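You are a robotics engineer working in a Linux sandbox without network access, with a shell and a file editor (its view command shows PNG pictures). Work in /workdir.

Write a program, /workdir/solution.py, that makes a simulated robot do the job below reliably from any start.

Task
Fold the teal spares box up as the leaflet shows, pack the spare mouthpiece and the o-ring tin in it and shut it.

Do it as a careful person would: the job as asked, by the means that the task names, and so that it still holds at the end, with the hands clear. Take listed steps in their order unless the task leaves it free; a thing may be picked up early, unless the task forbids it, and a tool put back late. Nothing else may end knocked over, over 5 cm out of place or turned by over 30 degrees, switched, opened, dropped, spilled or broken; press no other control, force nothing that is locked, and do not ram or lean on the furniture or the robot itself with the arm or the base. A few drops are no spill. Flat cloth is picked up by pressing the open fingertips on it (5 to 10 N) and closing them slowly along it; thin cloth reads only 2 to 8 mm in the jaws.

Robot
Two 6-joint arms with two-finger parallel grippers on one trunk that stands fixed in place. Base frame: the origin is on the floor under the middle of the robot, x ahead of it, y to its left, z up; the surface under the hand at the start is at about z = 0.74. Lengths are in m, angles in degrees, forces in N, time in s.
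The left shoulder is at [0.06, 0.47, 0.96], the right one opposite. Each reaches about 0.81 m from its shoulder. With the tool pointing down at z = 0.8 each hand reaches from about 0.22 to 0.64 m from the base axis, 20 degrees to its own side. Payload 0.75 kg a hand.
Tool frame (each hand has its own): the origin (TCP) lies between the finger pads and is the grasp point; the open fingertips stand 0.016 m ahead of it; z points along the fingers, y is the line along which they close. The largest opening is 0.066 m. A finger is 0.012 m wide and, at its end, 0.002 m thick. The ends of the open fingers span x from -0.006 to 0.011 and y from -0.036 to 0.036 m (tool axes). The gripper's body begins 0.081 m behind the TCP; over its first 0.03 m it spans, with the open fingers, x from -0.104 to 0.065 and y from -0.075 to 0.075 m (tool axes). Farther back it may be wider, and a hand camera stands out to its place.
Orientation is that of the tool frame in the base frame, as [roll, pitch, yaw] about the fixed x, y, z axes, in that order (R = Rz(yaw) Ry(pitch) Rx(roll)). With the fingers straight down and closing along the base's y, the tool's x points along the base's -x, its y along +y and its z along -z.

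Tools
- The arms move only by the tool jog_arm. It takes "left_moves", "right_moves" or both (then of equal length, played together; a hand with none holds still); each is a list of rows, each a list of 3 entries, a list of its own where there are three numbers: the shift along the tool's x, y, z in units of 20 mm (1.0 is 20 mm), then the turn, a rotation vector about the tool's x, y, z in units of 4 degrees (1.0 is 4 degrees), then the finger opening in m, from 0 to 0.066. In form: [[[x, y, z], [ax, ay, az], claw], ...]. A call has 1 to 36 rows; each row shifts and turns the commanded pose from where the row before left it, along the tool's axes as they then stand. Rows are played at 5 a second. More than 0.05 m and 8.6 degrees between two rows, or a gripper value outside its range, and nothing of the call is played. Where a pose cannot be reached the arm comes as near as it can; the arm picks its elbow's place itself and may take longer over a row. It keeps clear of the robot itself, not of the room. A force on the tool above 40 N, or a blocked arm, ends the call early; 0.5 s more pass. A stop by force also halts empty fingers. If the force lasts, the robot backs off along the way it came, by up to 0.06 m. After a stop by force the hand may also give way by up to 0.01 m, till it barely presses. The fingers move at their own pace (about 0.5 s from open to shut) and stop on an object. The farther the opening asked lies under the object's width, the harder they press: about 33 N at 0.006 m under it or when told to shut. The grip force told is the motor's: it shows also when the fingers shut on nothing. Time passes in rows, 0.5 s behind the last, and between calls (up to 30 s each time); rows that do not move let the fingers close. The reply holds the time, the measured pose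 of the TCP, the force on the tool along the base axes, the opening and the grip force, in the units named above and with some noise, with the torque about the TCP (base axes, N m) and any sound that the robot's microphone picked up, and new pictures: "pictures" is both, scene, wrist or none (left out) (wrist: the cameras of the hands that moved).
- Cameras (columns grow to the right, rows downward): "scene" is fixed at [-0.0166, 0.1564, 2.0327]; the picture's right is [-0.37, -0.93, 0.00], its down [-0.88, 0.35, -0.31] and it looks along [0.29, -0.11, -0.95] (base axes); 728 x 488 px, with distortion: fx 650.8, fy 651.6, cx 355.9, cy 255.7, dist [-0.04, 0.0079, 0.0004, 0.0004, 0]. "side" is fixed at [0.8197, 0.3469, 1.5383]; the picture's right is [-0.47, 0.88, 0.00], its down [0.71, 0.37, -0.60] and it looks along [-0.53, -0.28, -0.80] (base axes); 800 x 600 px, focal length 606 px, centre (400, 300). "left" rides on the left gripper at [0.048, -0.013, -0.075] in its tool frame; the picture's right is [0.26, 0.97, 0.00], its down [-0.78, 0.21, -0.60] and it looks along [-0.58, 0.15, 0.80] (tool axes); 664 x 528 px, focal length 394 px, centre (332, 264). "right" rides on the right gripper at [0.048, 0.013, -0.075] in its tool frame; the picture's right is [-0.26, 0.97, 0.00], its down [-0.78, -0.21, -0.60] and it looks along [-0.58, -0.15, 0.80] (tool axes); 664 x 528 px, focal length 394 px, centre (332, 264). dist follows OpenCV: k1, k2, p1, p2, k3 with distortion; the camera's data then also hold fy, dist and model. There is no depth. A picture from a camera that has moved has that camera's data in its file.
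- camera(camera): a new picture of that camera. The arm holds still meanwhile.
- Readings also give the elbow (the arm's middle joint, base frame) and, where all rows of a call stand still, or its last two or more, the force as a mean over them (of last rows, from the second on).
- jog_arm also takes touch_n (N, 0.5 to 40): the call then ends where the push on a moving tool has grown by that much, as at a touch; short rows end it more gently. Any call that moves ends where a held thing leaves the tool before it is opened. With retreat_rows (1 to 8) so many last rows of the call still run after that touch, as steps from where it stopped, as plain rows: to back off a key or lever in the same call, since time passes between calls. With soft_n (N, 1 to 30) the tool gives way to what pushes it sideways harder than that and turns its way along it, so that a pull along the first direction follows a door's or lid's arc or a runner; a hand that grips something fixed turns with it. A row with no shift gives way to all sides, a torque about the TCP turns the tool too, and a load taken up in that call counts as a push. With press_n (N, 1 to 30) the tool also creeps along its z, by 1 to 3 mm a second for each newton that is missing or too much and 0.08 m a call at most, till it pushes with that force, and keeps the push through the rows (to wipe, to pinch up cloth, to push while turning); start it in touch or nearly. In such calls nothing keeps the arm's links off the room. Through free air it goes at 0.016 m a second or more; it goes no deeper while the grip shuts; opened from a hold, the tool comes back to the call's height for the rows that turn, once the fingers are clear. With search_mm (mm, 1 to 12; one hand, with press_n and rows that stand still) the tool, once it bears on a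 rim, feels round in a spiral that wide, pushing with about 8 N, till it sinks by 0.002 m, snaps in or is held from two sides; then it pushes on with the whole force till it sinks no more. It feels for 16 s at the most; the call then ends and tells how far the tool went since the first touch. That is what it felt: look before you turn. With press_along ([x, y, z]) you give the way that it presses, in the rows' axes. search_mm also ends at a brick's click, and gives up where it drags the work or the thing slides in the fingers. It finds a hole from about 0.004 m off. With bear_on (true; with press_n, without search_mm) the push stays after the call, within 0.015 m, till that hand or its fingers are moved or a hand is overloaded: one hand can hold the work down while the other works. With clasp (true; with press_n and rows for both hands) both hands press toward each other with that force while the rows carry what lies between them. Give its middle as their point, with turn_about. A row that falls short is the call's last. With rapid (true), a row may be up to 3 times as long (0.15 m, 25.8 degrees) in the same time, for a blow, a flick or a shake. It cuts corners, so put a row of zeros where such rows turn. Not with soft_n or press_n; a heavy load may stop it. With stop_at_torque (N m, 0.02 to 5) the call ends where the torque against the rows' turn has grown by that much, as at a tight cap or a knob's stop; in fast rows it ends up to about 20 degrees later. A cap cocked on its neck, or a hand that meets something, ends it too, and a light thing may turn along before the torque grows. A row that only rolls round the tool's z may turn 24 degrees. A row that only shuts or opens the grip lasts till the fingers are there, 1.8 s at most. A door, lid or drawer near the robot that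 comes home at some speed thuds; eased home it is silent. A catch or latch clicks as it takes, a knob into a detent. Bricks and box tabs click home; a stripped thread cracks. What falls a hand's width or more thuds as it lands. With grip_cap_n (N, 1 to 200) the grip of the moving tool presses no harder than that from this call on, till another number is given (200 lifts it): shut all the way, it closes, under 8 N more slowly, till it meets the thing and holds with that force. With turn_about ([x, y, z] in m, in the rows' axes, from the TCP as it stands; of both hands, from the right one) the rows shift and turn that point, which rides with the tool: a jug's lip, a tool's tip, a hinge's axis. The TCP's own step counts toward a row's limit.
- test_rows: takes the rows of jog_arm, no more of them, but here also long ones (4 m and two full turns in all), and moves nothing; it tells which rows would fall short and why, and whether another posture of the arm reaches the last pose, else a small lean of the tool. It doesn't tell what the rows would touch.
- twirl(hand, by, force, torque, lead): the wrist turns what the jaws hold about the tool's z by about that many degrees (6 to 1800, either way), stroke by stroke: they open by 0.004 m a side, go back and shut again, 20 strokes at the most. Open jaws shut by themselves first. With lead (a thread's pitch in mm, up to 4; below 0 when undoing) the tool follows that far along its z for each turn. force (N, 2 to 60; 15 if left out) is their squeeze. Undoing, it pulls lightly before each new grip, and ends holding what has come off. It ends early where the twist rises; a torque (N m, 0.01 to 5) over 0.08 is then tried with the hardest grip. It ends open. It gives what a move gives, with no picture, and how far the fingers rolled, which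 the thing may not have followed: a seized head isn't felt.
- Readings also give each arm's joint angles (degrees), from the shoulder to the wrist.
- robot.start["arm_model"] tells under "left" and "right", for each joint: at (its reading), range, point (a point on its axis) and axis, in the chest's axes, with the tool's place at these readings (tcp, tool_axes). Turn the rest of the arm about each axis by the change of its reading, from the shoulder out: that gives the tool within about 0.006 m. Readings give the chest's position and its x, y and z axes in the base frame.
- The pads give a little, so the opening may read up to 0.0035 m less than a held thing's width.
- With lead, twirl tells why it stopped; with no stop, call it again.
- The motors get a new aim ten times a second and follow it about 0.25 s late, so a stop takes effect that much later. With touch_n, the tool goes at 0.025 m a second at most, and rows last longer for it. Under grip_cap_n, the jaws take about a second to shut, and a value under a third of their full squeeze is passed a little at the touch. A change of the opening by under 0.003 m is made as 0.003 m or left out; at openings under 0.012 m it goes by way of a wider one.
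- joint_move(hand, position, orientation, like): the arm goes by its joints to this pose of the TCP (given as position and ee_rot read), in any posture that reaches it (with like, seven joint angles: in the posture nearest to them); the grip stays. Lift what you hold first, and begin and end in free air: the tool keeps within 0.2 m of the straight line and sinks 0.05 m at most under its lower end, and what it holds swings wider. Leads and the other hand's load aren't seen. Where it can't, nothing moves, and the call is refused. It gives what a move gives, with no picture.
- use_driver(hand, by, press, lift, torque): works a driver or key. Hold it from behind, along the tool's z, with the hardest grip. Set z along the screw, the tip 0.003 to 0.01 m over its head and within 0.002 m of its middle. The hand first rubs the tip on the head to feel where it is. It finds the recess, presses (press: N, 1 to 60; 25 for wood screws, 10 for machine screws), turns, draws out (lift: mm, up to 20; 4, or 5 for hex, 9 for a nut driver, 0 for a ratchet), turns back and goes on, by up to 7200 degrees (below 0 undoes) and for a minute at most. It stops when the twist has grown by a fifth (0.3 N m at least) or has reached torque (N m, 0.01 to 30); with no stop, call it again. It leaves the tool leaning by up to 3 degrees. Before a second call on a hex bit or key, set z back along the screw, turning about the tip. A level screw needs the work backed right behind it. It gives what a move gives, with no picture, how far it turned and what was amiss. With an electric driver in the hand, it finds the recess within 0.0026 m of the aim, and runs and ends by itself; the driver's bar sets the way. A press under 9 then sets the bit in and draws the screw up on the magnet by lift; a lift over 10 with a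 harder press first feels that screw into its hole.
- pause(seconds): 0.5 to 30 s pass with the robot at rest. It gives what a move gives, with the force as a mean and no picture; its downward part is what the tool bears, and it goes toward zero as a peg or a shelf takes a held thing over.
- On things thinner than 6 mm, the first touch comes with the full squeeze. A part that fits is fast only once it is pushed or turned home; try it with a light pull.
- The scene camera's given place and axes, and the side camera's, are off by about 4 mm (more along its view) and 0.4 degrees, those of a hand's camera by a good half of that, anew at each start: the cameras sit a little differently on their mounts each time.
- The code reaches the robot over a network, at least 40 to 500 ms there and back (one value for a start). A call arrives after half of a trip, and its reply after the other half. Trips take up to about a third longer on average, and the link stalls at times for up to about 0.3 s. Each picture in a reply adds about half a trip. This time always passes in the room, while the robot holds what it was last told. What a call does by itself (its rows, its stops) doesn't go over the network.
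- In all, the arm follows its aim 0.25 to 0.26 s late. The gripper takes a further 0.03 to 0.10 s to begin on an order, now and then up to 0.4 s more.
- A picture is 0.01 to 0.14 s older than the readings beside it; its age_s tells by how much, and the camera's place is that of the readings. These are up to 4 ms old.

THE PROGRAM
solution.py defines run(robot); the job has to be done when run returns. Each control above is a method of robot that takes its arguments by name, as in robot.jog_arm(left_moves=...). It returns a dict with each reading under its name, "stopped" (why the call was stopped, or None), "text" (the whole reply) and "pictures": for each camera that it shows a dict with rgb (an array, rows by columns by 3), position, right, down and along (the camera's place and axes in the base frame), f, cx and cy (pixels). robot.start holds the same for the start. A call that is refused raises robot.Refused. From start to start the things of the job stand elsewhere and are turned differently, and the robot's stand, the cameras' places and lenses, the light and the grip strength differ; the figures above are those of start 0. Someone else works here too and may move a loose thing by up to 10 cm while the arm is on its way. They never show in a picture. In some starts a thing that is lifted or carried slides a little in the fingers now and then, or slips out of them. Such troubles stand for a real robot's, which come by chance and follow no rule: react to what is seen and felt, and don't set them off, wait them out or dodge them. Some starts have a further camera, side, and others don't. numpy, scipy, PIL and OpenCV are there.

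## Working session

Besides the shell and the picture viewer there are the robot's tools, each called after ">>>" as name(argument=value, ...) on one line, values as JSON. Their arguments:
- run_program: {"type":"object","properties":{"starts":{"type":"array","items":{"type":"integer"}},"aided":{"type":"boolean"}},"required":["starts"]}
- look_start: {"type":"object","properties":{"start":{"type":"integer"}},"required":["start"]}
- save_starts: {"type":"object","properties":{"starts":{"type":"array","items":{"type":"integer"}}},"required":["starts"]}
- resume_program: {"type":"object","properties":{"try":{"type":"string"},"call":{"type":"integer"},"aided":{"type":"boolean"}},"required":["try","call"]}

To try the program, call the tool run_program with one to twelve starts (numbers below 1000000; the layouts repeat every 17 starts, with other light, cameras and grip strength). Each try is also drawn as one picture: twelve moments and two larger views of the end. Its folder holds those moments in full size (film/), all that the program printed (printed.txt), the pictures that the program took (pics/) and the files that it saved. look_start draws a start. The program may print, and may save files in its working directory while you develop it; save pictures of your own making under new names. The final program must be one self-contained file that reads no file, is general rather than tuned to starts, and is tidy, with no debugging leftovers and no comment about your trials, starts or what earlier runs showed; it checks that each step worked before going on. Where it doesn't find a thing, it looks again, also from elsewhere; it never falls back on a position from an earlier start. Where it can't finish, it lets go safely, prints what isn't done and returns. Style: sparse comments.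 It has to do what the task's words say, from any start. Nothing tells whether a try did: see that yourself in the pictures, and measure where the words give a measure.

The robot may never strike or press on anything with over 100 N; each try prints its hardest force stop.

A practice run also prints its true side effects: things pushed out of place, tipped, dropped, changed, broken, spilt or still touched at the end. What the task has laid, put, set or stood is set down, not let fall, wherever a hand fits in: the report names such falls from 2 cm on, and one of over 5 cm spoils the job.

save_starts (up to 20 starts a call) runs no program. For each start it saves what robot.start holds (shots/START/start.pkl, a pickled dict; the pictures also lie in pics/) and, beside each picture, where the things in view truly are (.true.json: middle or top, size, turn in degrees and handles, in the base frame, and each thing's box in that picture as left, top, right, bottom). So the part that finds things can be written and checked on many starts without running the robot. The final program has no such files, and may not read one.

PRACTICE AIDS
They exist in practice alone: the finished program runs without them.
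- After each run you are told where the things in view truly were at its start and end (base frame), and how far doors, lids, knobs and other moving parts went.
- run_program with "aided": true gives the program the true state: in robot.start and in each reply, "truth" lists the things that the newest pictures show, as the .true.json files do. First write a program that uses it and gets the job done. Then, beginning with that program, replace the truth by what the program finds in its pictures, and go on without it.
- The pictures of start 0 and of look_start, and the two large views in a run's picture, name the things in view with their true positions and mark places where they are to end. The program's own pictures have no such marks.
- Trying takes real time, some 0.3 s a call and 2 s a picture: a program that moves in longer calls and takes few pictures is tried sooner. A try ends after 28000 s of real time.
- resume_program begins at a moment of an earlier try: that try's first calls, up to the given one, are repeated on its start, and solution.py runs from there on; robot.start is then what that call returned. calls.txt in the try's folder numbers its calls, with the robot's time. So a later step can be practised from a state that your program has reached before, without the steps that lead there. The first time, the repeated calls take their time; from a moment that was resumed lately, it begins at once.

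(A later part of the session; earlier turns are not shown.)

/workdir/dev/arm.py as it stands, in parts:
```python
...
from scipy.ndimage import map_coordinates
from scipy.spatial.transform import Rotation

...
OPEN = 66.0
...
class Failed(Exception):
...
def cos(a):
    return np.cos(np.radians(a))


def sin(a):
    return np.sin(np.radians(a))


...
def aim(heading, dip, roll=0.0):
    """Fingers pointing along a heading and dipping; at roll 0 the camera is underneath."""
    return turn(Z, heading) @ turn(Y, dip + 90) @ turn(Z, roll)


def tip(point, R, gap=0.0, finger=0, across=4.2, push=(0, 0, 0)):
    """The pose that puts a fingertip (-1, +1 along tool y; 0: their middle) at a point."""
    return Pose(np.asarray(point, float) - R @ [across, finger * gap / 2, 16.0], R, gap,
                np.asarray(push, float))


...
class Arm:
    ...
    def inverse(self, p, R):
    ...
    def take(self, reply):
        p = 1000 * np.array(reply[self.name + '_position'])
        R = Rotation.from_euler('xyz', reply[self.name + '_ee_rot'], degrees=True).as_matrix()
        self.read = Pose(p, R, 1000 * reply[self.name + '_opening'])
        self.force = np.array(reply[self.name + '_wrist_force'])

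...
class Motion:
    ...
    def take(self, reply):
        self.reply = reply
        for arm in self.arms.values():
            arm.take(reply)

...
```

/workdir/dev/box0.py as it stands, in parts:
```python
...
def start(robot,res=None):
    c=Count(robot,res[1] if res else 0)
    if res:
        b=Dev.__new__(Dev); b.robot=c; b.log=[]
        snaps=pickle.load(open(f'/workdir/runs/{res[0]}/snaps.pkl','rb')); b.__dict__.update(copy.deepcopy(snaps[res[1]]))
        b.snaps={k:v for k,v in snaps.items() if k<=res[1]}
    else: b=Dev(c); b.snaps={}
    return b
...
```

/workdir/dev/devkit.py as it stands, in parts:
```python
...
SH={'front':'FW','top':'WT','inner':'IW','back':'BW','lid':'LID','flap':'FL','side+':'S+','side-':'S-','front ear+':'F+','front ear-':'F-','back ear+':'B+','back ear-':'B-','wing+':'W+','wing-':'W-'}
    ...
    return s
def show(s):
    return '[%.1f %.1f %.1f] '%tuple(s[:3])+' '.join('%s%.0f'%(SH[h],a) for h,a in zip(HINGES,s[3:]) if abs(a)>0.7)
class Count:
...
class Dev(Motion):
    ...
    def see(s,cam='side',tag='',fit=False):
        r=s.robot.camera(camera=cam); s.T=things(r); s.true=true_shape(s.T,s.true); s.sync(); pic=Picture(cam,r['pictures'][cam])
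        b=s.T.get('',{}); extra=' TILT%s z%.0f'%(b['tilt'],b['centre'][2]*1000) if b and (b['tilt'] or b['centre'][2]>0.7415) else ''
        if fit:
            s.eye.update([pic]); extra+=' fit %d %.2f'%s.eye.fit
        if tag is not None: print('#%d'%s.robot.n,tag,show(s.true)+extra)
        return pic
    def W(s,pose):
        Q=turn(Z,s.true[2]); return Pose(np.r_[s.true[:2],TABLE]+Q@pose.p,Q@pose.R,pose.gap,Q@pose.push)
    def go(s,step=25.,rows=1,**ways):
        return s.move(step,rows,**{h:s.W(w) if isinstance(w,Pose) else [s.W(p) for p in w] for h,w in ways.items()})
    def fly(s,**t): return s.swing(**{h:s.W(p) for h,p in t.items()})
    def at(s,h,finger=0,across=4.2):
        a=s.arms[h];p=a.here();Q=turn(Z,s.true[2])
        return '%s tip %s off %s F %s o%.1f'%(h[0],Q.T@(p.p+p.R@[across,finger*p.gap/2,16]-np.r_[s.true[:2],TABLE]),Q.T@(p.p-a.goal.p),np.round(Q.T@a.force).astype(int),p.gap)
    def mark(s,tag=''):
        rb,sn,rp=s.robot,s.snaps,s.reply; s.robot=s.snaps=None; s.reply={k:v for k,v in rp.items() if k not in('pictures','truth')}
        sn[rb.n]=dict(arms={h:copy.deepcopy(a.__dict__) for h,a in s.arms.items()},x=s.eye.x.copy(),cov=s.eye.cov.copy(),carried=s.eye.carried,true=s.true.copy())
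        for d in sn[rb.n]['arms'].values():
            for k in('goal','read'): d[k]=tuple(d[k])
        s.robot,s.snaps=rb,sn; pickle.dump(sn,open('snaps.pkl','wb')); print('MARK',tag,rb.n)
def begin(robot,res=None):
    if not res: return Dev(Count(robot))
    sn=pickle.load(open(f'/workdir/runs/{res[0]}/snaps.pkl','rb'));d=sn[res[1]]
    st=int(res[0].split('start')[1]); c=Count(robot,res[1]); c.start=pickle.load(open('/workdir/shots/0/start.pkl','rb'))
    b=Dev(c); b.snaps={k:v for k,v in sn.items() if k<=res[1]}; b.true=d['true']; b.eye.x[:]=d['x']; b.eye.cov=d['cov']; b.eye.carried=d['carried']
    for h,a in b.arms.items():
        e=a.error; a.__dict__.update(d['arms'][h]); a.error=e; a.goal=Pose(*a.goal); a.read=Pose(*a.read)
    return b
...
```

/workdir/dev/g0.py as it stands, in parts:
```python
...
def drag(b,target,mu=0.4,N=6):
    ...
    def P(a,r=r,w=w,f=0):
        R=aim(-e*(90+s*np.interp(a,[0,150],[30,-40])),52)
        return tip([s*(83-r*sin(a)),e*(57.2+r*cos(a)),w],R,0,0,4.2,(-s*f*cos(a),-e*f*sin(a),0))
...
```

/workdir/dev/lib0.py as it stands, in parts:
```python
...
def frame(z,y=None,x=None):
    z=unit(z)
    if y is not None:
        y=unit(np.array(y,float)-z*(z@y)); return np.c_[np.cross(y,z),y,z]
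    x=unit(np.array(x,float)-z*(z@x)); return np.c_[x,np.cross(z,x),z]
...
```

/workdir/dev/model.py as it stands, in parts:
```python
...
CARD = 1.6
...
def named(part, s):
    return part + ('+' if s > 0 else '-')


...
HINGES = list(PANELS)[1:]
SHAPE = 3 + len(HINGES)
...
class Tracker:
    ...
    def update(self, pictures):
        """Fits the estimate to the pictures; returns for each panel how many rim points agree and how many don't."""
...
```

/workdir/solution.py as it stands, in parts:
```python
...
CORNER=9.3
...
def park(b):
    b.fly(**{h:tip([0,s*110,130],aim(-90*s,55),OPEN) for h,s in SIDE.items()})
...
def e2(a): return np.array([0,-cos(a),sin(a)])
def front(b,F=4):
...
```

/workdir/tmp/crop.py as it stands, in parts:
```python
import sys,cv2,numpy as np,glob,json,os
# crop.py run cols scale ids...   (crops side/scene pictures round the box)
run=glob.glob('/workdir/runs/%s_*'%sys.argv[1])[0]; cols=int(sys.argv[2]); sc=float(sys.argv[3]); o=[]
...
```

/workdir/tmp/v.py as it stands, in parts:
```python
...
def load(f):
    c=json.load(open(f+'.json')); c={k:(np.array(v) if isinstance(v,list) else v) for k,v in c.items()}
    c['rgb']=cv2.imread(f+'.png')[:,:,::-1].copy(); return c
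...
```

View /workdir/runs/018_start0/film.png

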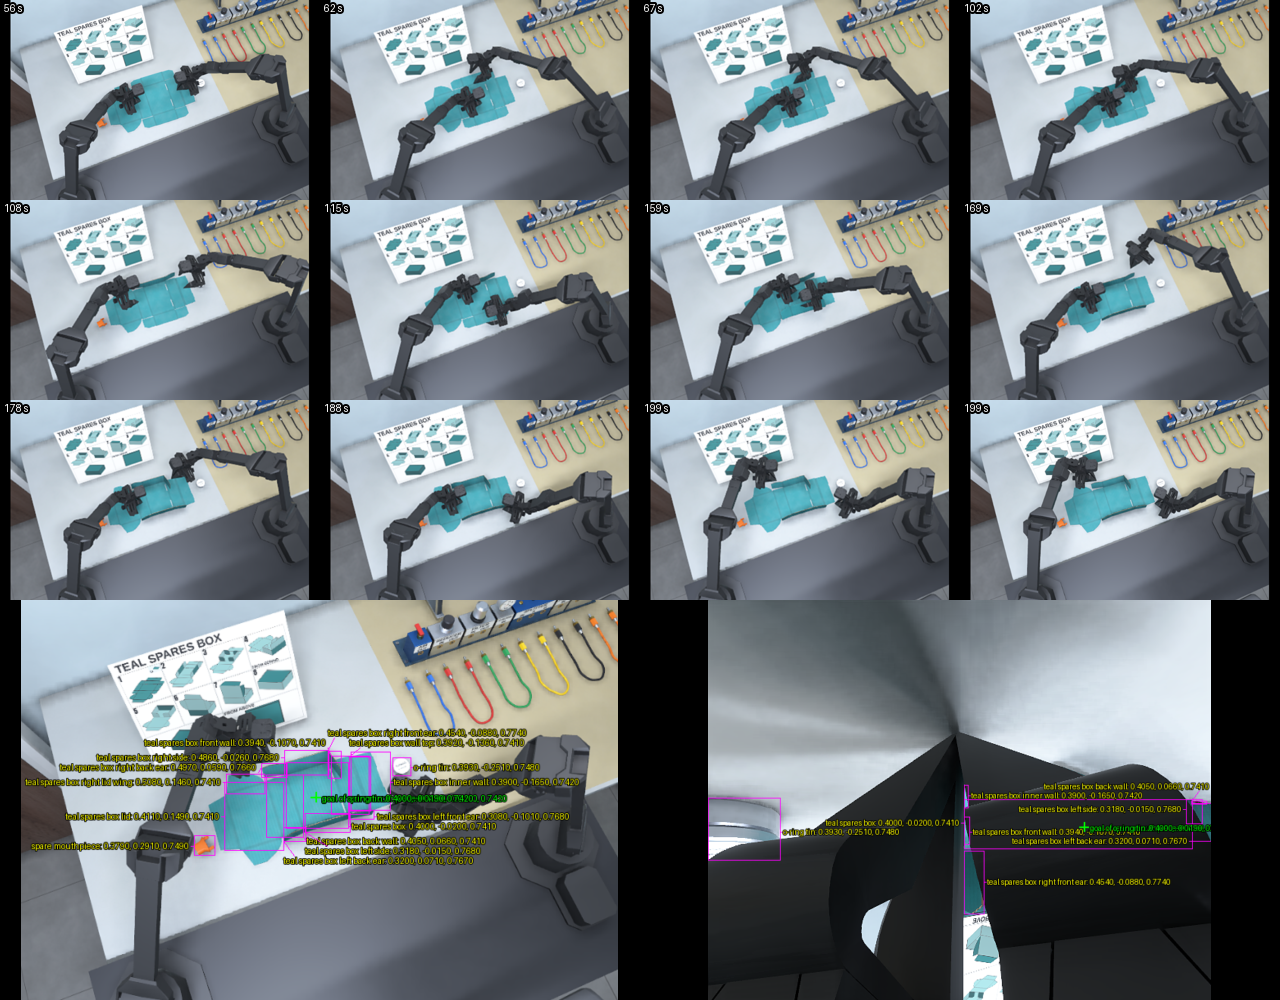

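```bash
cd /workdir; cat > dev/dry.py <<'EOF'
# dry run: python3 dev/dry.py fN [x y yaw]   (kinematic checks only)
import sys,pickle,inspect,numpy as np
from scipy.spatial import cKDTree
G={}
src=''.join(open('/workdir/dev/%s.py'%n).read() for n in('arm','model','devkit'))
exec(compile(src,'lib','exec'),G)
for n in sys.argv[1].split(','): exec(compile(open('/workdir/dev/%s.py'%n).read(),n,'exec'),G)
Arm,Pose,Rotation=G['Arm'],G['Pose'],G['Rotation']
def boxpts(x,y,z,n=4):
    g=np.array(np.meshgrid(*[np.linspace(*r,n) for r in(x,y,z)])).reshape(3,-1).T; return g
BODY=np.vstack([boxpts((-25,25),(-75,75),(-111,-81),6),boxpts((-104,-25),(-25,25),(-130,-81)),boxpts((25,65),(-30,30),(-100,-68)),boxpts((-35,35),(-38,38),(-200,-111))])
def fingers(gap):
    o=[]
    for z in np.linspace(16,-81,14):
        t=min((16-z)/61,1); x0,x1,th=-1-32*t,9.3+14.7*t,1+22*t
        for s in(1,-1):
            for x in(x0,(x0+x1)/2,x1):
                for y in(0,th): o.append([x if y==0 else 4+(x-4)*.6,s*(gap/2+y),z])
    return np.array(o)
class Fake:
    Refused=RuntimeError
    def __init__(s):
        s.start=pickle.load(open('/workdir/shots/0/start.pkl','rb')); s.r={k:v for k,v in s.start.items() if k!='pictures'}; s.A={h:Arm(h) for h in G['HANDS']}; s.P={}
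        for h,a in s.A.items(): a.take(s.start); s.P[h]=a.read
        s.b=None; s.log={}
    def reply(s):
        for h,p in s.P.items(): s.r.update({h+'_position':p.p/1000,h+'_ee_rot':Rotation.from_matrix(p.R).as_euler('xyz',degrees=True),h+'_opening':p.gap/1000})
        s.r['text']=''; return dict(s.r)
    def check(s,P):
        fr=[f for f in inspect.stack(0) if f.filename not in('lib',__file__,'dev/dry.py') and f.function!='main']; key=(fr[-1].function+str([v for k,v in list(fr[-1].frame.f_locals.items())[1:3] if isinstance(v,int)]),fr[0].lineno) if fr else ('main',0)
        d=s.log.setdefault(key,{}); C={}
        def lo(k,v): d[k]=min(d.get(k,1e9),v)
        for h,p in P.items():
            q=s.A[h].inverse(p.p,p.R); B=BODY@p.R.T+p.p; F=fingers(p.gap)@p.R.T+p.p; H=h[0]
            w=p.p-199.7*p.R[:,2]; el=s.A[h].shoulder+305.9*G['aim'](-s.A[h].side*q[0],q[1]+11.3-90)[:,2]
            C[h]=np.vstack([B,F]); lo(H+'q5',min(q[4],146-q[4])); lo(H+'q46',175-max(abs(q[3]),abs(q[5]))); lo(H+'q2',70-q[1]); lo(H+'q3',q[2]-15)
            lo(H+'tab',B[:,2].min()-740); lo(H+'ftab',F[:,2].min()-740)
            A=np.vstack([B,F]); lo(H+'slab',np.hypot(np.maximum(A[:,0]-185,0),np.maximum(A[:,2]-845,0)).min())
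            d[H+'leaf']=max(d.get(H+'leaf',0),(A[:,0]-(A[:,2]-740)*0.72).max())
        lo('hh',cKDTree(C['left']).query(C['right'])[0].min())
    def jog_arm(s,**kw):
        n=len(next(iter(kw.values())))
        for i in range(n):
            for h in s.P:
                if h+'_moves' in kw:
                    t,w,g=kw[h+'_moves'][i]; p=s.P[h]
                    assert np.linalg.norm(t)<2.5 and np.linalg.norm(w)<2.15,(t,w)
                    s.P[h]=Pose(p.p+p.R@np.array(t)*20,p.R@Rotation.from_rotvec(np.array(w)*4,degrees=True).as_matrix(),g*1000)
            s.check(s.P)
        return s.reply()
    def joint_move(s,hand,position,orientation):
        s.P[hand]=Pose(np.array(position)*1000,Rotation.from_euler('xyz',orientation,degrees=True).as_matrix(),s.P[hand].gap); return s.reply()
    def pause(s,seconds): return s.reply()
fake=Fake(); Dev=G['Dev']
Arm.bend=lambda s,q,p:np.zeros(6); Arm.learn=lambda s:None
Dev.see=lambda s,*a,**k:None; Dev.mark=lambda s,*a:None; Dev.dry=True
def begin(robot,res=None):
    b=Dev(robot); b.true[:3]=[float(v) for v in sys.argv[2:5]] or [400,-20,0]
    for a in b.arms.values(): a.sag[:]=0; a.friction[:]=0
    b.eye.x[3:G['SHAPE']]=20; G['park'](b); fake.log.clear(); return b
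G['begin']=begin; G['print']=lambda *a,**k:None
G['run'](fake)
LIM=dict(q5=18,q46=15,q2=5,q3=5,tab=8,ftab=-4,slab=20,hh=15); leaf=0
for k,d in fake.log.items():
    bad={n:round(float(v)) for n,v in d.items() if n[1:]!='leaf' and v<LIM[n if n=='hh' else n[1:]]}; leaf=max(leaf,d['lleaf'],d['rleaf'])
    if bad: print(k,bad)
print('leaflet foot must lie beyond x=%.0f'%leaf)
EOF
python3 dev/dry.py g0,f3
```

```text
('side[1, 5]', 29) {'rq2': 5}
('side[1, 5]', 33) {'rq2': 5}
('side[1, 5]', 34) {'rq2': 5, 'hh': 12}
('side[1, 5]', 36) {'hh': 13}
('side[-1, 5]', 27) {'rq5': 13, 'rslab': 16}
('side[-1, 5]', 29) {'rq5': 14, 'rslab': 13}
('side[-1, 5]', 30) {'rq5': 15}
('side[-1, 5]', 31) {'rq5': 14, 'rslab': 13}
('side[-1, 5]', 33) {'rq5': 15, 'rslab': 12}
('side[-1, 5]', 34) {'rq5': 15, 'rslab': 15, 'hh': 12}
('side[-1, 5]', 36) {'rq5': 17, 'hh': 13}
('ear[1, -1]', 46) {'rq5': 8}
('ear[1, -1]', 48) {'rq5': 10}
('ear[-1, -1]', 45) {'rq5': 4, 'rq46': 4, 'rslab': 2}
('ear[-1, -1]', 46) {'rq5': 15, 'rq46': 6, 'rslab': 9}
('ear[1, 1]', 46) {'lq5': 12}
('ear[1, 1]', 48) {'lq5': 12}
('ear[-1, 1]', 45) {'lq5': 2, 'lq46': -1, 'lslab': 2}
('ear[-1, 1]', 46) {'lq5': 10, 'lq46': 3, 'lslab': 9}
('roll[]', 72) {'rtab': -7}
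('roll[]', 73) {'rtab': 0}
('roll[]', 75) {'hh': 1}
('roll[]', 76) {'hh': 1}
('roll[]', 77) {'hh': 8}
leaflet foot must lie beyond x=552
```

```bash
cd /workdir
cat > mk.sh <<'EOF'
cd /workdir; (cat dev/arm.py dev/model.py dev/devkit.py; for n in "$@"; do cat dev/$n.py; done) > solution.py
EOF
cat > dev/g1.py <<'EOF'
def ear(b,s,e,top=150,dwell=0,w=37,r=31,back=85):
    h,o=('right','left') if e<0 else ('left','right'); n=named('front ear' if e<0 else 'back ear',s)
    H=lambda w,f=(0,0,0):tip([0,-e*140,CARD+w],aim(e*90,50),0,0,CORNER,f)
    def P(a,gap=0,w=w): return tip([s*(81-r*sin(a)),e*(57.2+r*cos(a)),w],aim(s*e*(a-90),90),gap)
    a0=b.eye[n]
    b.fly(**{h:P(a0,36,85),o:H(30)}); b.go(**{h:P(a0,36),o:[H(3)]}); b.go(**{h:P(a0,0),o:[H(-1),H(-1,(0,0,-12))]},step=4)
    b.go(**{h:[P(a) for a in np.linspace(a0,top,15)]}); b.see('side','   top '+b.at(h))
    if dwell: b.robot.pause(seconds=dwell)
    b.go(**{h:[P(a) for a in np.linspace(top,back,7)]+[P(back,26),P(back,26),P(back,26,85)]}); b.go(**{o:[H(-1),H(40)]}); b.see('side',n)
def roll(b):
    H=lambda w,f=(0,0,0):tip([0,40,CARD+w],aim(-90,46,-90),0,0,4.2,f)
    def U(f,be,r): return np.array([0,-59.6,.8])+54.1*e2(f)+4.6*e2(f+be/2)+r*e2(f+be)-1.2*e2(f+be+90)
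    def two(f,be,r,rl,F=0):
        u=U(f,be,r); l=np.array([0,-59.6,.8])+rl*e2(f)-1.2*e2(f+90); d=u-l
        return tip(u,aim(90,np.degrees(np.arctan2(d[1],d[2])),90),np.linalg.norm(d),1,4.2,(0,F,-F))
    T=lambda v,w,dip,gap=0,f=(0,0,0):tip([0,v,w],aim(90,dip,90),gap,-1,4.2,f)
    b.go(left=[H(40),H(3)]); b.go(left=[H(-1),H(-1,(0,0,-14))],step=3)
    b.go(right=[T(-190,40,48),T(-180,4,48)])
    b.go(right=[T(-165,3,48),T(-158,26,44),T(-146,48,40),T(-128,70,38),T(-100,85,38),T(-75,90,38)],step=10); b.see('side','   high '+b.at('right',1))
    b.go(right=[T(-120,75,38),T(-150,40,38)]); b.see('side','   rest')
    L=lambda f,r:(np.array([0,-59.6,.8])+r*e2(f)-1.5*e2(f+90))[1:]
    b.go(right=[T(-125,28,35),T(-100,30,33),T(*L(60,42),31,0,(0,1,.5)),T(*L(72,42),30,0,(0,2,.5)),T(*L(83,42),30,0,(0,2.5,0))],step=10); b.see('side','   up '+b.at('right',-1))
    b.go(right=T(*L(83,42),30,58,(0,2.5,0)),rows=4); b.see('side','   open '+b.at('right',-1)); b.mark('open')
    for f,be,r,rl in((83,50,43,42),(84,70,40,42),(85,90,37,41),(87,110,35,38),(89,130,34,35),(90,150,33,30),(91,168,33,24)):
        b.go(right=two(f,be,r,rl,1),step=6,rows=3); b.see('side','   %d '%be+b.at('right',1))
    g=tip([0,-57.3,22],aim(90,88,90),0,0,4.2,(0,0,-1)); b.go(right=g,rows=3); b.see('side','   shut '+b.at('right',1))
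    b.go(right=g._replace(gap=30),rows=2); b.see('side','   open '+b.at('right',1))
EOF
cat > dev/f4.py <<'EOF'
RES=('018_start0',69)
def main(robot):
    b=begin(robot,RES); b.see('side','start')
    for e in(-1,1):
        for s in(1,-1): ear(b,s,e)
        park(b)
    b.mark('ears'); front(b); b.mark('front'); roll(b); b.mark('rolled')
EOF
python3 dev/dry.py g0,g1,f4; sh mk.sh g0 g1 f4
```

```text
leaflet foot must lie beyond x=466
```

>>> resume_program(try="018_start0", call=69, aided=true)

```text
start 0: the program ran to its end; ended at 218 s after 21 calls; force stops 0; side effects: parcel inner is still touched; parcel right back ear is still touched; picture: runs/019_start0/film.png
truly, at the start (base frame, m): teal spares box middle [0.359, -0.031, 0.741], turned -12.0 degrees; spare mouthpiece middle [0.379, 0.291, 0.749], turned 10.0 degrees; teal spares box inside top [0.359, -0.029, 0.742], turned -12.0 degrees; o-ring tin middle [0.393, -0.251, 0.748], turned -88.0 degrees; teal spares box lid middle [0.395, 0.135, 0.741], turned to -0.0 degrees (shut 90.0, open 0.0); teal spares box lid flap middle [0.412, 0.212, 0.741], turned to -0.0 degrees (shut 90.0, open 0.0); teal spares box left lid wing middle [0.301, 0.159, 0.741], turned to 0.0 degrees (shut 90.0, open 0.0); teal spares box back wall middle [0.378, 0.054, 0.741], turned to -0.0 degrees (shut 90.0, open 0.0); teal spares box right lid wing middle [0.491, 0.118, 0.741], turned to 0.0 degrees (shut 90.0, open 0.0); teal spares box inner wall middle [0.328, -0.172, 0.741], turned to -0.0 degrees (shut 90.0, open 0.0); teal spares box wall top middle [0.334, -0.144, 0.741], turned to -0.0 degrees (shut 90.0, open 0.0); teal spares box left back ear middle [0.272, 0.076, 0.741],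 turned to 0.0 degrees (shut 90.0, open 0.0); teal spares box front wall middle [0.341, -0.115, 0.741], turned to -0.0 degrees (shut 90.0, open 0.0); teal spares box right front ear middle [0.446, -0.138, 0.741], turned to -0.0 degrees (shut 90.0, open 0.0); teal spares box right back ear middle [0.483, 0.031, 0.741], turned to 0.0 degrees (shut 90.0, open 0.0); teal spares box left front ear middle [0.235, -0.092, 0.741], turned to -0.0 degrees (shut 90.0, open 0.0)
truly, at the end (base frame, m): teal spares box middle [0.401, -0.019, 0.741], turned -3.0 degrees; spare mouthpiece middle [0.379, 0.291, 0.749], turned 10.0 degrees; teal spares box inside top [0.401, -0.018, 0.742], turned -3.0 degrees; o-ring tin middle [0.393, -0.251, 0.748], turned -88.0 degrees; teal spares box inner wall middle [0.392, -0.164, 0.741], turned to 0.1 degrees (shut 90.0, open 0.0); teal spares box right back ear middle [0.492, 0.061, 0.768], turned to -10.6 degrees (shut 90.0, open 0.0); teal spares box wall top middle [0.394, -0.135, 0.741], turned to 0.3 degrees (shut 90.0, open 0.0); teal spares box front wall middle [0.396, -0.106, 0.741], turned to -0.6 degrees (shut 90.0, open 0.0); teal spares box right side middle [0.482, -0.024, 0.768], turned to 89.6 degrees (shut 90.0, open 0.0); teal spares box right front ear middle [0.449, -0.085, 0.768], turned to 77.9 degrees (shut 90.0, open 0.0); teal spares box left front ear middle [0.344, -0.079, 0.769], turned to 77.1 degrees (shut 90.0, open 0.0); teal spares box right lid wing middle [0.508, 0.148, 0.741], turned to 0.3 degrees (shut 90.0, open 0.0); teal spares box back wall middle [0.406, 0.067, 0.741], turned to 0.2 degrees (shut 90.0, open 0.0); teal spares box lid middle [0.411, 0.15, 0.741], turned to -0.0 degrees (shut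 90.0, open 0.0); teal spares box left side middle [0.319, -0.014, 0.768], turned to 87.6 degrees (shut 90.0, open 0.0); teal spares box left back ear middle [0.321, 0.072, 0.767], turned to -6.9 degrees (shut 90.0, open 0.0)
truly, parts that move: teal spares box lid turns from 90 (shut) to 0 (open) degrees: -0 at the start, -0.1 to 1.6 on the way, -0 at the end; teal spares box lid flap turns from 90 (shut) to 0 (open) degrees: -0 at the start, -0 to 0.2 on the way, 0.2 at the end; teal spares box left lid wing turns from 90 (shut) to 0 (open) degrees: 0 at the start, 0 to 0.4 on the way, 0.4 at the end; teal spares box back wall turns from 90 (shut) to 0 (open) degrees: -0 at the start, -1.1 to 0.2 on the way, 0.2 at the end; teal spares box right lid wing turns from 90 (shut) to 0 (open) degrees: 0 at the start, 0 to 0.3 on the way, 0.3 at the end; teal spares box inner wall turns from 90 (shut) to 0 (open) degrees: -0 at the start, -0 to 0.1 on the way, 0.1 at the end; teal spares box wall top turns from 90 (shut) to 0 (open) degrees: -0 at the start, -0 to 0.7 on the way, 0.3 at the end; teal spares box left back ear turns from 90 (shut) to 0 (open) degrees: 0 at the start, -19.7 to 0.1 on the way, -6.9 at the end
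#70 start [399.4 -19.7 -3.7] S+88 F+-11 B+-11 S-143 F--7 B--7
#75    top r tip [ 65.4 -30.9  37.4] off [-0.  -0.5  0.4] F [-5 -7  1] o0.7 [399.7 -19.5 -3.7] BW-1 LID2 S+90 F+150 B+-11 S-143 F--7 B--7 TILT1 z743
#78 front ear+ [400.0 -19.6 -3.7] S+89 F+78 B+-11 S-143 F--7 B--7
#83    top r tip [-62.9 -30.5  36.1] off [ 2.7 -0.1 -1. ] F [-2 -4  2] o0.7 [400.6 -18.9 -3.3] LID1 S+89 F+78 B+-11 S-90 F-148 B--7 TILT0 z742
#86 front ear- [401.7 -19.3 -3.4] S+89 F+78 B+-11 S-88 F-77 B--7
FAILED the left hand cannot reach
```

```bash
cd /workdir; python3 - <<'EOF'
s=open('dev/dry.py').read()
s=s.replace("G['print']=lambda *a,**k:None","G['print']=lambda *a,**k:print(*a) if a and a[0]=='FAILED' else None")
s=s.replace("lo(H+'q3',q[2]-15)","lo(H+'reach',604-np.linalg.norm(p.p-199.7*p.R[:,2]-s.A[h].shoulder))").replace("q3=5","reach=15")
open('dev/dry.py','w').write(s)
EOF
cat > dev/f4.py <<'EOF'
RES=('018_start0',69)
def main(robot):
    b=begin(robot,RES); b.see('side','start'); drag(b,np.array([360,0,0.])); park(b)
    for e in(-1,1):
        for s in(1,-1): ear(b,s,e)
        park(b)
    b.mark('ears'); front(b); b.mark('front'); roll(b); b.mark('rolled')
EOF
python3 dev/dry.py g0,g1,f4; sh mk.sh g0 g1 f4
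```

```text
leaflet foot must lie beyond x=430
```

>>> resume_program(try="018_start0", call=69, aided=true)

```text
start 0: the program ran to its end; ended at 321 s after 90 calls; force stops 0; side effects: parcel is still touched; parcel right back ear is still touched; picture: runs/020_start0/film.png
truly, at the start (base frame, m): teal spares box middle [0.359, -0.031, 0.741], turned -12.0 degrees; spare mouthpiece middle [0.379, 0.291, 0.749], turned 10.0 degrees; teal spares box inside top [0.359, -0.029, 0.742], turned -12.0 degrees; o-ring tin middle [0.393, -0.251, 0.748], turned -88.0 degrees; teal spares box lid middle [0.395, 0.135, 0.741], turned to -0.0 degrees (shut 90.0, open 0.0); teal spares box lid flap middle [0.412, 0.212, 0.741], turned to -0.0 degrees (shut 90.0, open 0.0); teal spares box left lid wing middle [0.301, 0.159, 0.741], turned to 0.0 degrees (shut 90.0, open 0.0); teal spares box back wall middle [0.378, 0.054, 0.741], turned to -0.0 degrees (shut 90.0, open 0.0); teal spares box right lid wing middle [0.491, 0.118, 0.741], turned to 0.0 degrees (shut 90.0, open 0.0); teal spares box inner wall middle [0.328, -0.172, 0.741], turned to -0.0 degrees (shut 90.0, open 0.0); teal spares box wall top middle [0.334, -0.144, 0.741], turned to -0.0 degrees (shut 90.0, open 0.0); teal spares box left back ear middle [0.272, 0.076, 0.741], turned to 0.0 degrees (shut 90.0, open 0.0); teal spares box front wall middle [0.341, -0.115, 0.741], turned to -0.0 degrees (shut 90.0, open 0.0); teal spares box right front ear middle [0.446, -0.138, 0.741], turned to -0.0 degrees (shut 90.0, open 0.0); teal spares box right back ear middle [0.483, 0.031, 0.741], turned to 0.0 degrees (shut 90.0, open 0.0); teal spares box left front ear middle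 [0.235, -0.092, 0.741], turned to -0.0 degrees (shut 90.0, open 0.0)
truly, at the end (base frame, m): teal spares box middle [0.368, 0.009, 0.741], turned 0.0 degrees; spare mouthpiece middle [0.379, 0.293, 0.749], turned 6.0 degrees; teal spares box inside top [0.368, 0.01, 0.742], turned 0.0 degrees; o-ring tin middle [0.393, -0.251, 0.748], turned -88.0 degrees; teal spares box back wall middle [0.368, 0.095, 0.741], turned to 0.2 degrees (shut 90.0, open 0.0); teal spares box front wall middle [0.368, -0.078, 0.741], turned to -0.0 degrees (shut 90.0, open 0.0); teal spares box right front ear middle [0.42, -0.055, 0.768], turned to 77.6 degrees (shut 90.0, open 0.0); teal spares box left front ear middle [0.314, -0.055, 0.769], turned to 76.7 degrees (shut 90.0, open 0.0); teal spares box right back ear middle [0.424, 0.08, 0.768], turned to 60.2 degrees (shut 90.0, open 0.0); teal spares box left back ear middle [0.314, 0.072, 0.769], turned to 77.3 degrees (shut 90.0, open 0.0); teal spares box wall top middle [0.368, -0.107, 0.741], turned to -0.2 degrees (shut 90.0, open 0.0); teal spares box right side middle [0.449, 0.009, 0.768], turned to 89.4 degrees (shut 90.0, open 0.0); teal spares box inner wall middle [0.368, -0.136, 0.741], turned to 0.4 degrees (shut 90.0, open 0.0); teal spares box left side middle [0.286, 0.009, 0.768], turned to 87.6 degrees (shut 90.0, open 0.0); teal spares box lid middle [0.368, 0.178, 0.741], turned to -0.1 degrees (shut 90.0, open 0.0); teal spares box right lid wing middle [0.465, 0.182, 0.741], turned to 0.3 degrees (shut 90.0, open 0.0)
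truly, parts that move: teal spares box lid turns from 90 (shut) to 0 (open) degrees: -0 at the start, -0.2 to 0.7 on the way, -0.1 at the end; teal spares box lid flap turns from 90 (shut) to 0 (open) degrees: -0 at the start, -0 to 0.1 on the way, 0.1 at the end; teal spares box left lid wing turns from 90 (shut) to 0 (open) degrees: 0 at the start, 0 to 0.4 on the way, 0.4 at the end; teal spares box back wall turns from 90 (shut) to 0 (open) degrees: -0 at the start, -1.1 to 0.3 on the way, 0.2 at the end; teal spares box right lid wing turns from 90 (shut) to 0 (open) degrees: 0 at the start, 0 to 0.3 on the way, 0.3 at the end; teal spares box inner wall turns from 90 (shut) to 0 (open) degrees: -0 at the start, -0 to 1.6 on the way, 0.4 at the end; teal spares box wall top turns from 90 (shut) to 0 (open) degrees: -0 at the start, -0.7 to 1 on the way, -0.2 at the end; teal spares box left back ear turns from 90 (shut) to 0 (open) degrees: 0 at the start, -7.3 to 149.5 on the way, 77.3 at the end
BW-1 S+90 F+78 B+150 S-88 F-77 B--7 TILT0 z744
#102 back ear+ [364.3 -1.0 -0.7] S+90 F+78 B+78 S-88 F-77 B--7
#107    top l tip [-66.9  27.9  37.3] off [-1.4 -2.4  0.3] F [-2  4  1] o0.7 [364.0 -1.3 -0.9] IW1 S+89 F+78 B+78 S-90 F-77 B-150
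#110 back ear- [364.0 -1.0 -0.9] S+89 F+78 B+78 S-88 F-77 B-78
MARK ears 111
r tip [  -5.6 -161.2    2.4] off [-5.9 10.1  4.2] F [ 0  0 -2] o65.9
#116    lift r tip [  -6.6 -142.3   43. ] off [-6.8  5.4 -1.4] F [-1 -1 -1] o65.9 [364.9 -2.2 -0.8] S+89 F+78 B+78 S-88 F-77 B-78
r tip [  -4.1 -161.     2.4] off [-4.5 10.2  4.2] F [ 0  0 -2] o65.9
#122    lift r tip [  -6.  -141.1   43.7] off [-6.2  6.6 -0.6] F [-1 -2 -1] o65.9 [365.6 -2.3 -0.8] S+89 F+78 B+78 S-88 F-77 B-78
r tip [  -4.9 -161.5    2.5] off [-5.4  9.8  4.2] F [ 1 -1 -2] o65.9
#128    lift r tip [  -6.8 -143.    44.9] off [-7.   4.8  0.4] F [-1 -1 -1] o65.9 [364.9 -1.0 -0.8] S+89 F+78 B+77 S-88 F-77 B-78
MARK front 130
#135    high r tip [ -0.7 -74.9  90.3] off [-0.7  0.2  0.4] F [-2 -2  1] o0.0 [368.0 8.7 0.1] S+89 F+78 B+60 S-88 F-77 B-77
#137    rest [368.0 8.7 0.1] S+89 F+78 B+60 S-88 F-77 B-77
#139    up r tip [ -5.8 -61.   43.4] off [-5.6  5.3  1.1] F [-2 -2  2] o0.0 [368.0 8.7 0.1] S+89 F+78 B+60 S-88 F-77 B-77
#141    open r tip [ -5.7 -62.   43.9] off [-5.8  4.3  1.6] F [ 0 -1 -2] o58.0 [368.0 8.7 0.1] S+89 F+78 B+60 S-88 F-77 B-77
MARK open 141
#143    50 r tip [ -4.9 -34.4  89.7] off [-4.8  1.6 -1.6] F [ 0  0 -2] o58.0 [368.0 8.7 0.1] S+89 F+78 B+60 S-88 F-77 B-77
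#145    70 r tip [ -4.1 -27.   75.7] off [-3.9  0.7 -1.4] F [-1 -1 -2] o51.1 [368.0 8.7 0.1] S+89 F+78 B+60 S-88 F-77 B-77
#147    90 r tip [ -3.2 -22.9  63.5] off [-3.   1.7  0.8] F [-2 -3  1] o45.0 [368.0 8.7 0.1] S+89 F+78 B+60 S-88 F-77 B-77
#149    110 r tip [ -3.5 -22.9  49.5] off [-3.4  2.1  0.8] F [-3 -3  1] o38.9 [368.0 8.7 0.1] S+89 F+78 B+60 S-88 F-77 B-77
#151    130 r tip [ -4.  -25.5  38.2] off [-4.   3.7  1.6] F [-2 -4  1] o32.0 [368.0 8.7 0.1] S+89 F+78 B+60 S-88 F-77 B-77
#153    150 r tip [ -3.8 -33.7  30.1] off [-3.8  3.9  1.9] F [-3 -5  1] o23.0 [368.0 8.7 0.1] S+89 F+78 B+60 S-88 F-77 B-77
#155    168 r tip [ -5.  -44.3  23.5] off [-5.1  2.6  0.4] F [1 1 1] o13.3 [368.0 8.7 0.1] S+89 F+78 B+60 S-88 F-77 B-77
#157    shut r tip [ -1.3 -59.7  19.4] off [-1.2 -2.2 -2.6] F [ 3  4 -2] o0.0 [368.0 8.7 0.1] S+89 F+78 B+60 S-88 F-77 B-77
#159    open r tip [ -1.1 -44.8  20.3] off [-1.2 -2.4 -2.1] F [ 4  4 -3] o29.9 [368.0 8.7 0.1] S+89 F+78 B+60 S-88 F-77 B-77
MARK rolled 159
```

```bash
cd /workdir; cat >> dev/g1.py <<'EOF'
def front(b,F=4,N=2.5):
    H=lambda w,f=(0,0,0):tip([0,42,CARD+w],aim(-90,41),0,0,CORNER,f)
    R=aim(90,78,90)
    P=lambda v,w,f=(0,0,0):tip([0,v,w],R,OPEN,-1,4.2,f)
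    b.fly(right=P(-182,50),left=H(80))
    for k in range(3):
        b.go(right=[P(-180,15),P(-177,3)],left=H(3)); b.go(right=[P(-176,0),P(-176,-.5,(0,0,-N))],left=[H(-1),H(-1,(0,0,-12))],step=2,rows=2); print(b.at('right',-1))
        b.go(right=[P(-171.5,-.5,(0,N,-N)),P(-171.5,-.5,(0,F+N/2,-N))],left=H(-1,(0,-F*.7,-12)),step=2,rows=2); print(b.at('right',-1))
        b.go(right=[P(-116-55.5*cos(a),55.5*sin(a)-.5,-F*e2(a)+(0.5+a/60)*e2(a+90)) for a in np.linspace(0,55,7)]); b.see('side','   lift '+b.at('right',-1))
        b.go(right=[P(-165,52),P(-182,45)],left=H(-1,(0,0,-12))); b.see('side',None)
        if b.eye['top']+b.eye['inner']>8: break
    else: raise Failed('no lift')
EOF
python3 - <<'EOF'
s=open('/workdir/dev/g1.py').read()
s=s.replace("    H=lambda w,f=(0,0,0):tip([0,40,CARD+w],aim(-90,46,-90),0,0,4.2,f)\n","").replace("    b.go(left=[H(40),H(3)]); b.go(left=[H(-1),H(-1,(0,0,-14))],step=3)\n","")
open('/workdir/dev/g1.py','w').write(s)
EOF
cat > dev/f4.py <<'EOF'
RES=('020_start0',111)
def main(robot):
    b=begin(robot,RES); front(b); b.mark('front'); roll(b); b.mark('rolled')
EOF
python3 dev/dry.py g0,g1,f4 364 0 0; sh mk.sh g0 g1 f4
```

```text
('roll[]', 23) {'hh': 3}
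('roll[]', 24) {'hh': 13}
leaflet foot must lie beyond x=430
```

>>> resume_program(try="020_start0", call=111, aided=true)

```text
start 0: the program ran to its end; ended at 312 s after 42 calls; force stops 0; side effects: parcel is still touched; parcel inner is still touched; picture: runs/021_start0/film.png
truly, at the start (base frame, m): teal spares box middle [0.359, -0.031, 0.741], turned -12.0 degrees; spare mouthpiece middle [0.379, 0.291, 0.749], turned 10.0 degrees; teal spares box inside top [0.359, -0.029, 0.742], turned -12.0 degrees; o-ring tin middle [0.393, -0.251, 0.748], turned -88.0 degrees; teal spares box lid middle [0.395, 0.135, 0.741], turned to -0.0 degrees (shut 90.0, open 0.0); teal spares box lid flap middle [0.412, 0.212, 0.741], turned to -0.0 degrees (shut 90.0, open 0.0); teal spares box left lid wing middle [0.301, 0.159, 0.741], turned to 0.0 degrees (shut 90.0, open 0.0); teal spares box back wall middle [0.378, 0.054, 0.741], turned to -0.0 degrees (shut 90.0, open 0.0); teal spares box right lid wing middle [0.491, 0.118, 0.741], turned to 0.0 degrees (shut 90.0, open 0.0); teal spares box inner wall middle [0.328, -0.172, 0.741], turned to -0.0 degrees (shut 90.0, open 0.0); teal spares box wall top middle [0.334, -0.144, 0.741], turned to -0.0 degrees (shut 90.0, open 0.0); teal spares box left back ear middle [0.272, 0.076, 0.741], turned to 0.0 degrees (shut 90.0, open 0.0); teal spares box front wall middle [0.341, -0.115, 0.741], turned to -0.0 degrees (shut 90.0, open 0.0); teal spares box right front ear middle [0.446, -0.138, 0.741], turned to -0.0 degrees (shut 90.0, open 0.0); teal spares box right back ear middle [0.483, 0.031, 0.741], turned to 0.0 degrees (shut 90.0, open 0.0); teal spares box left front ear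 middle [0.235, -0.092, 0.741], turned to -0.0 degrees (shut 90.0, open 0.0)
truly, at the end (base frame, m): teal spares box middle [0.366, 0.005, 0.741], turned 0.0 degrees; spare mouthpiece middle [0.379, 0.291, 0.749], turned 10.0 degrees; teal spares box inside top [0.366, 0.006, 0.742], turned 0.0 degrees; o-ring tin middle [0.393, -0.251, 0.748], turned -88.0 degrees; teal spares box inner wall middle [0.366, -0.035, 0.787], turned to 71.0 degrees (shut 90.0, open 0.0); teal spares box wall top middle [0.366, -0.061, 0.796], turned to 51.3 degrees (shut 90.0, open 0.0); teal spares box back wall middle [0.366, 0.092, 0.741], turned to 0.3 degrees (shut 90.0, open 0.0); teal spares box front wall middle [0.366, -0.058, 0.768], turned to 81.8 degrees (shut 90.0, open 0.0); teal spares box right back ear middle [0.418, 0.069, 0.767], turned to 77.2 degrees (shut 90.0, open 0.0); teal spares box left back ear middle [0.314, 0.069, 0.767], turned to 77.3 degrees (shut 90.0, open 0.0); teal spares box right front ear middle [0.417, -0.052, 0.767], turned to 89.6 degrees (shut 90.0, open 0.0); teal spares box left front ear middle [0.315, -0.052, 0.767], turned to 91.1 degrees (shut 90.0, open 0.0); teal spares box right side middle [0.446, 0.005, 0.768], turned to 91.4 degrees (shut 90.0, open 0.0); teal spares box left side middle [0.285, 0.005, 0.768], turned to 91.5 degrees (shut 90.0, open 0.0); teal spares box lid middle [0.366, 0.175, 0.741], turned to -0.4 degrees (shut 90.0, open 0.0); teal spares box right lid wing middle [0.463, 0.178, 0.741], turned to 0.3 degrees (shut 90.0, open 0.0)
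truly, parts that move: teal spares box lid turns from 90 (shut) to 0 (open) degrees: -0 at the start, -0.4 to 0.7 on the way, -0.4 at the end; teal spares box lid flap turns from 90 (shut) to 0 (open) degrees: -0 at the start, -0 to 0.1 on the way, 0.1 at the end; teal spares box left lid wing turns from 90 (shut) to 0 (open) degrees: 0 at the start, 0 to 0.4 on the way, 0.4 at the end; teal spares box back wall turns from 90 (shut) to 0 (open) degrees: -0 at the start, -1.1 to 0.4 on the way, 0.3 at the end; teal spares box right lid wing turns from 90 (shut) to 0 (open) degrees: 0 at the start, 0 to 0.3 on the way, 0.3 at the end; teal spares box inner wall turns from 90 (shut) to 0 (open) degrees: -0 at the start, -0 to 71 on the way, 71 at the end; teal spares box wall top turns from 90 (shut) to 0 (open) degrees: -0 at the start, -0.7 to 51.5 on the way, 51.3 at the end; teal spares box left back ear turns from 90 (shut) to 0 (open) degrees: 0 at the start, -7.3 to 149.5 on the way, 77.3 at the end
r tip [  -0.1 -176.2   -1.3] off [-0.2 -0.2 -0.9] F [2 1 8] o65.9
r tip [  -2.6 -170.4   -0.4] off [-2.3  1.  -0. ] F [-1 -6  0] o65.9
#117    lift r tip [  -5.4 -142.    44.6] off [-5.9  5.6 -0.1] F [-2 -2 -1] o65.9 [364.3 0.7 -0.7] S+89 F+78 B+78 S-88 F-77 B-78
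r tip [  -0.8 -177.1   -1.1] off [-0.8 -1.1 -0.7] F [3 0 9] o65.9
r tip [  -2.  -169.4   -0.7] off [-1.9  2.1 -0.2] F [-1 -4  1] o65.9
#124    lift r tip [  -2.2 -147.3   43.5] off [-2.4  0.5 -1.5] F [-1 -4  0] o65.9 [364.7 3.1 -0.7] FW5 WT28 IW20 S+89 F+78 B+78 S-88 F-77 B-78
MARK front 126
#129    high r tip [  0.7 -76.   88.8] off [ 0.6 -0.9 -1.1] F [-3 -3  1] o0.0 [364.8 3.2 -0.6] FW67 WT20 IW13 S+81 F+85 B+77 S-80 F-84 B-78
#131    rest [364.7 3.2 -0.7] FW30 WT11 IW6 S+81 F+78 B+77 S-80 F-77 B-78
#133    up r tip [ -3.6 -64.3  42.6] off [-3.5  1.9  0.3] F [-2 -3  2] o0.0 [364.7 3.2 -0.7] FW85 WT10 IW6 S+78 F+88 B+77 S-77 F-88 B-78
#135    open r tip [ -3.4 -63.3  43.4] off [-3.3  2.9  0.9] F [ 0 -2 -2] o57.6 [364.7 3.2 -0.7] FW92 WT19 IW12 S+78 F+96 B+77 S-77 F-96 B-77
MARK open 135
#137    50 r tip [ -3.2 -33.7  92.7] off [-2.9  2.4  1.2] F [-1 -1 -1] o58.0 [364.7 3.2 -0.7] FW92 WT19 IW12 S+78 F+96 B+77 S-77 F-96 B-77
#139    70 r tip [ -1.  -25.7  79.5] off [-1.   1.9  2.3] F [ 0 -1  0] o51.1 [364.7 3.2 -0.7] FW94 WT30 IW18 S+78 F+107 B+77 S-78 F-106 B-77
#141    90 r tip [ -0.2 -21.8  68.5] off [-0.3  2.6  5.4] F [-3 -5  5] o45.4 [364.7 3.2 -0.7] FW94 WT44 IW22 S+79 F+109 B+77 S-79 F-109 B-77
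#143    110 r tip [  0.4 -21.8  61.3] off [ 0.2  3.1 12.4] F [ -6 -10  14] o38.9 [364.8 3.5 -0.6] FW93 WT34 IW46 S+81 F+108 B+77 S-81 F-108 B-77
#145    130 r tip [  1.6 -21.9  58.9] off [ 1.4  6.6 22. ] F [ -8 -13  21] o32.8 [365.3 4.2 -0.3] FW93 WT27 IW58 S+82 F+108 B+77 S-82 F-108 B-77
#147    150 r tip [  1.4 -25.9  56. ] off [ 1.1 11.8 27.5] F [-7 -9 22] o21.6 [365.3 4.5 -0.4] FW92 WT30 IW61 S+83 F+107 B+77 S-83 F-106 B-77
#149    168 r tip [  1.6 -27.9  55.6] off [ 1.1 16.4 32.4] F [-1  1 26] o16.9 [365.3 4.5 -0.4] FW92 WT34 IW58 S+84 F+107 B+77 S-84 F-107 B-77
#151    shut r tip [  2.1 -40.9  56.1] off [ 1.6 15.7 34.1] F [-3  0 22] o0.0 [366.0 5.2 0.0] FW92 WT41 IW51 S+85 F+108 B+77 S-85 F-108 B-77
#153    open r tip [  0.8 -22.6  54.2] off [ 0.5 19.4 30.8] F [-3  1 22] o28.8 [366.0 5.1 0.0] FW82 WT51 IW71 S+91 F+90 B+77 S-92 F-91 B-77
MARK rolled 153
```

```bash
cd /workdir
cat > dev/f4.py <<'EOF'
RES=('018_start0',69)
def main(robot):
    b=begin(robot,RES); b.see('side',None); drag(b,np.array([360,0,0.])); park(b); b.mark('dragged')
    for e in(-1,1):
        for s in(1,-1):
            ear(b,s,e,150,{(-1,1):8,(-1,-1):15,(1,1):30,(1,-1):120}[e,s])
        park(b)
    b.mark('ears'); front(b); b.mark('front'); roll(b); b.mark('rolled')
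EOF
python3 - <<'EOF'
s=open('/workdir/dev/g1.py').read()
s=s.replace("    if dwell: b.robot.pause(seconds=dwell)\n","    b.wait(dwell)\n").replace("b.see('side','   top '+b.at(h))","b.see('side',None)")
open('/workdir/dev/g1.py','w').write(s)
s=open('/workdir/dev/devkit.py').read()
s=s.replace("    def W(s,pose):","    def wait(s,t):\n        while t>0: s.take(s.robot.pause(seconds=max(min(t,30),.5))); t-=30\n    def W(s,pose):")
s=s.replace("""print('#%d'%s.robot.n,tag,show(s.true)+extra)""","""print('#%d'%s.robot.n,tag,show(s.true,s.__dict__.get('shown'))+extra); s.shown=s.true.copy()""")
s=s.replace("def show(s):\n    return '[%.1f %.1f %.1f] '%tuple(s[:3])+' '.join('%s%.0f'%(SH[h],a) for h,a in zip(HINGES,s[3:]) if abs(a)>0.7)",
"def show(s,old=None):\n    old=np.zeros(SHAPE) if old is None else old\n    return ('[%.1f %.1f %.1f] '%tuple(s[:3]) if abs(s-old)[:3].max()>.6 else '')+' '.join('%s%.0f'%(SH[h],a) for h,a,o in zip(HINGES,s[3:],old[3:]) if abs(round(a)-round(o))>=1)")
open('/workdir/dev/devkit.py','w').write(s)
EOF
python3 dev/dry.py g0,g1,f4 364 0 0; sh mk.sh g0 g1 f4
```

```text
('roll[]', 23) {'hh': 3}
('roll[]', 24) {'hh': 13}
leaflet foot must lie beyond x=426
```

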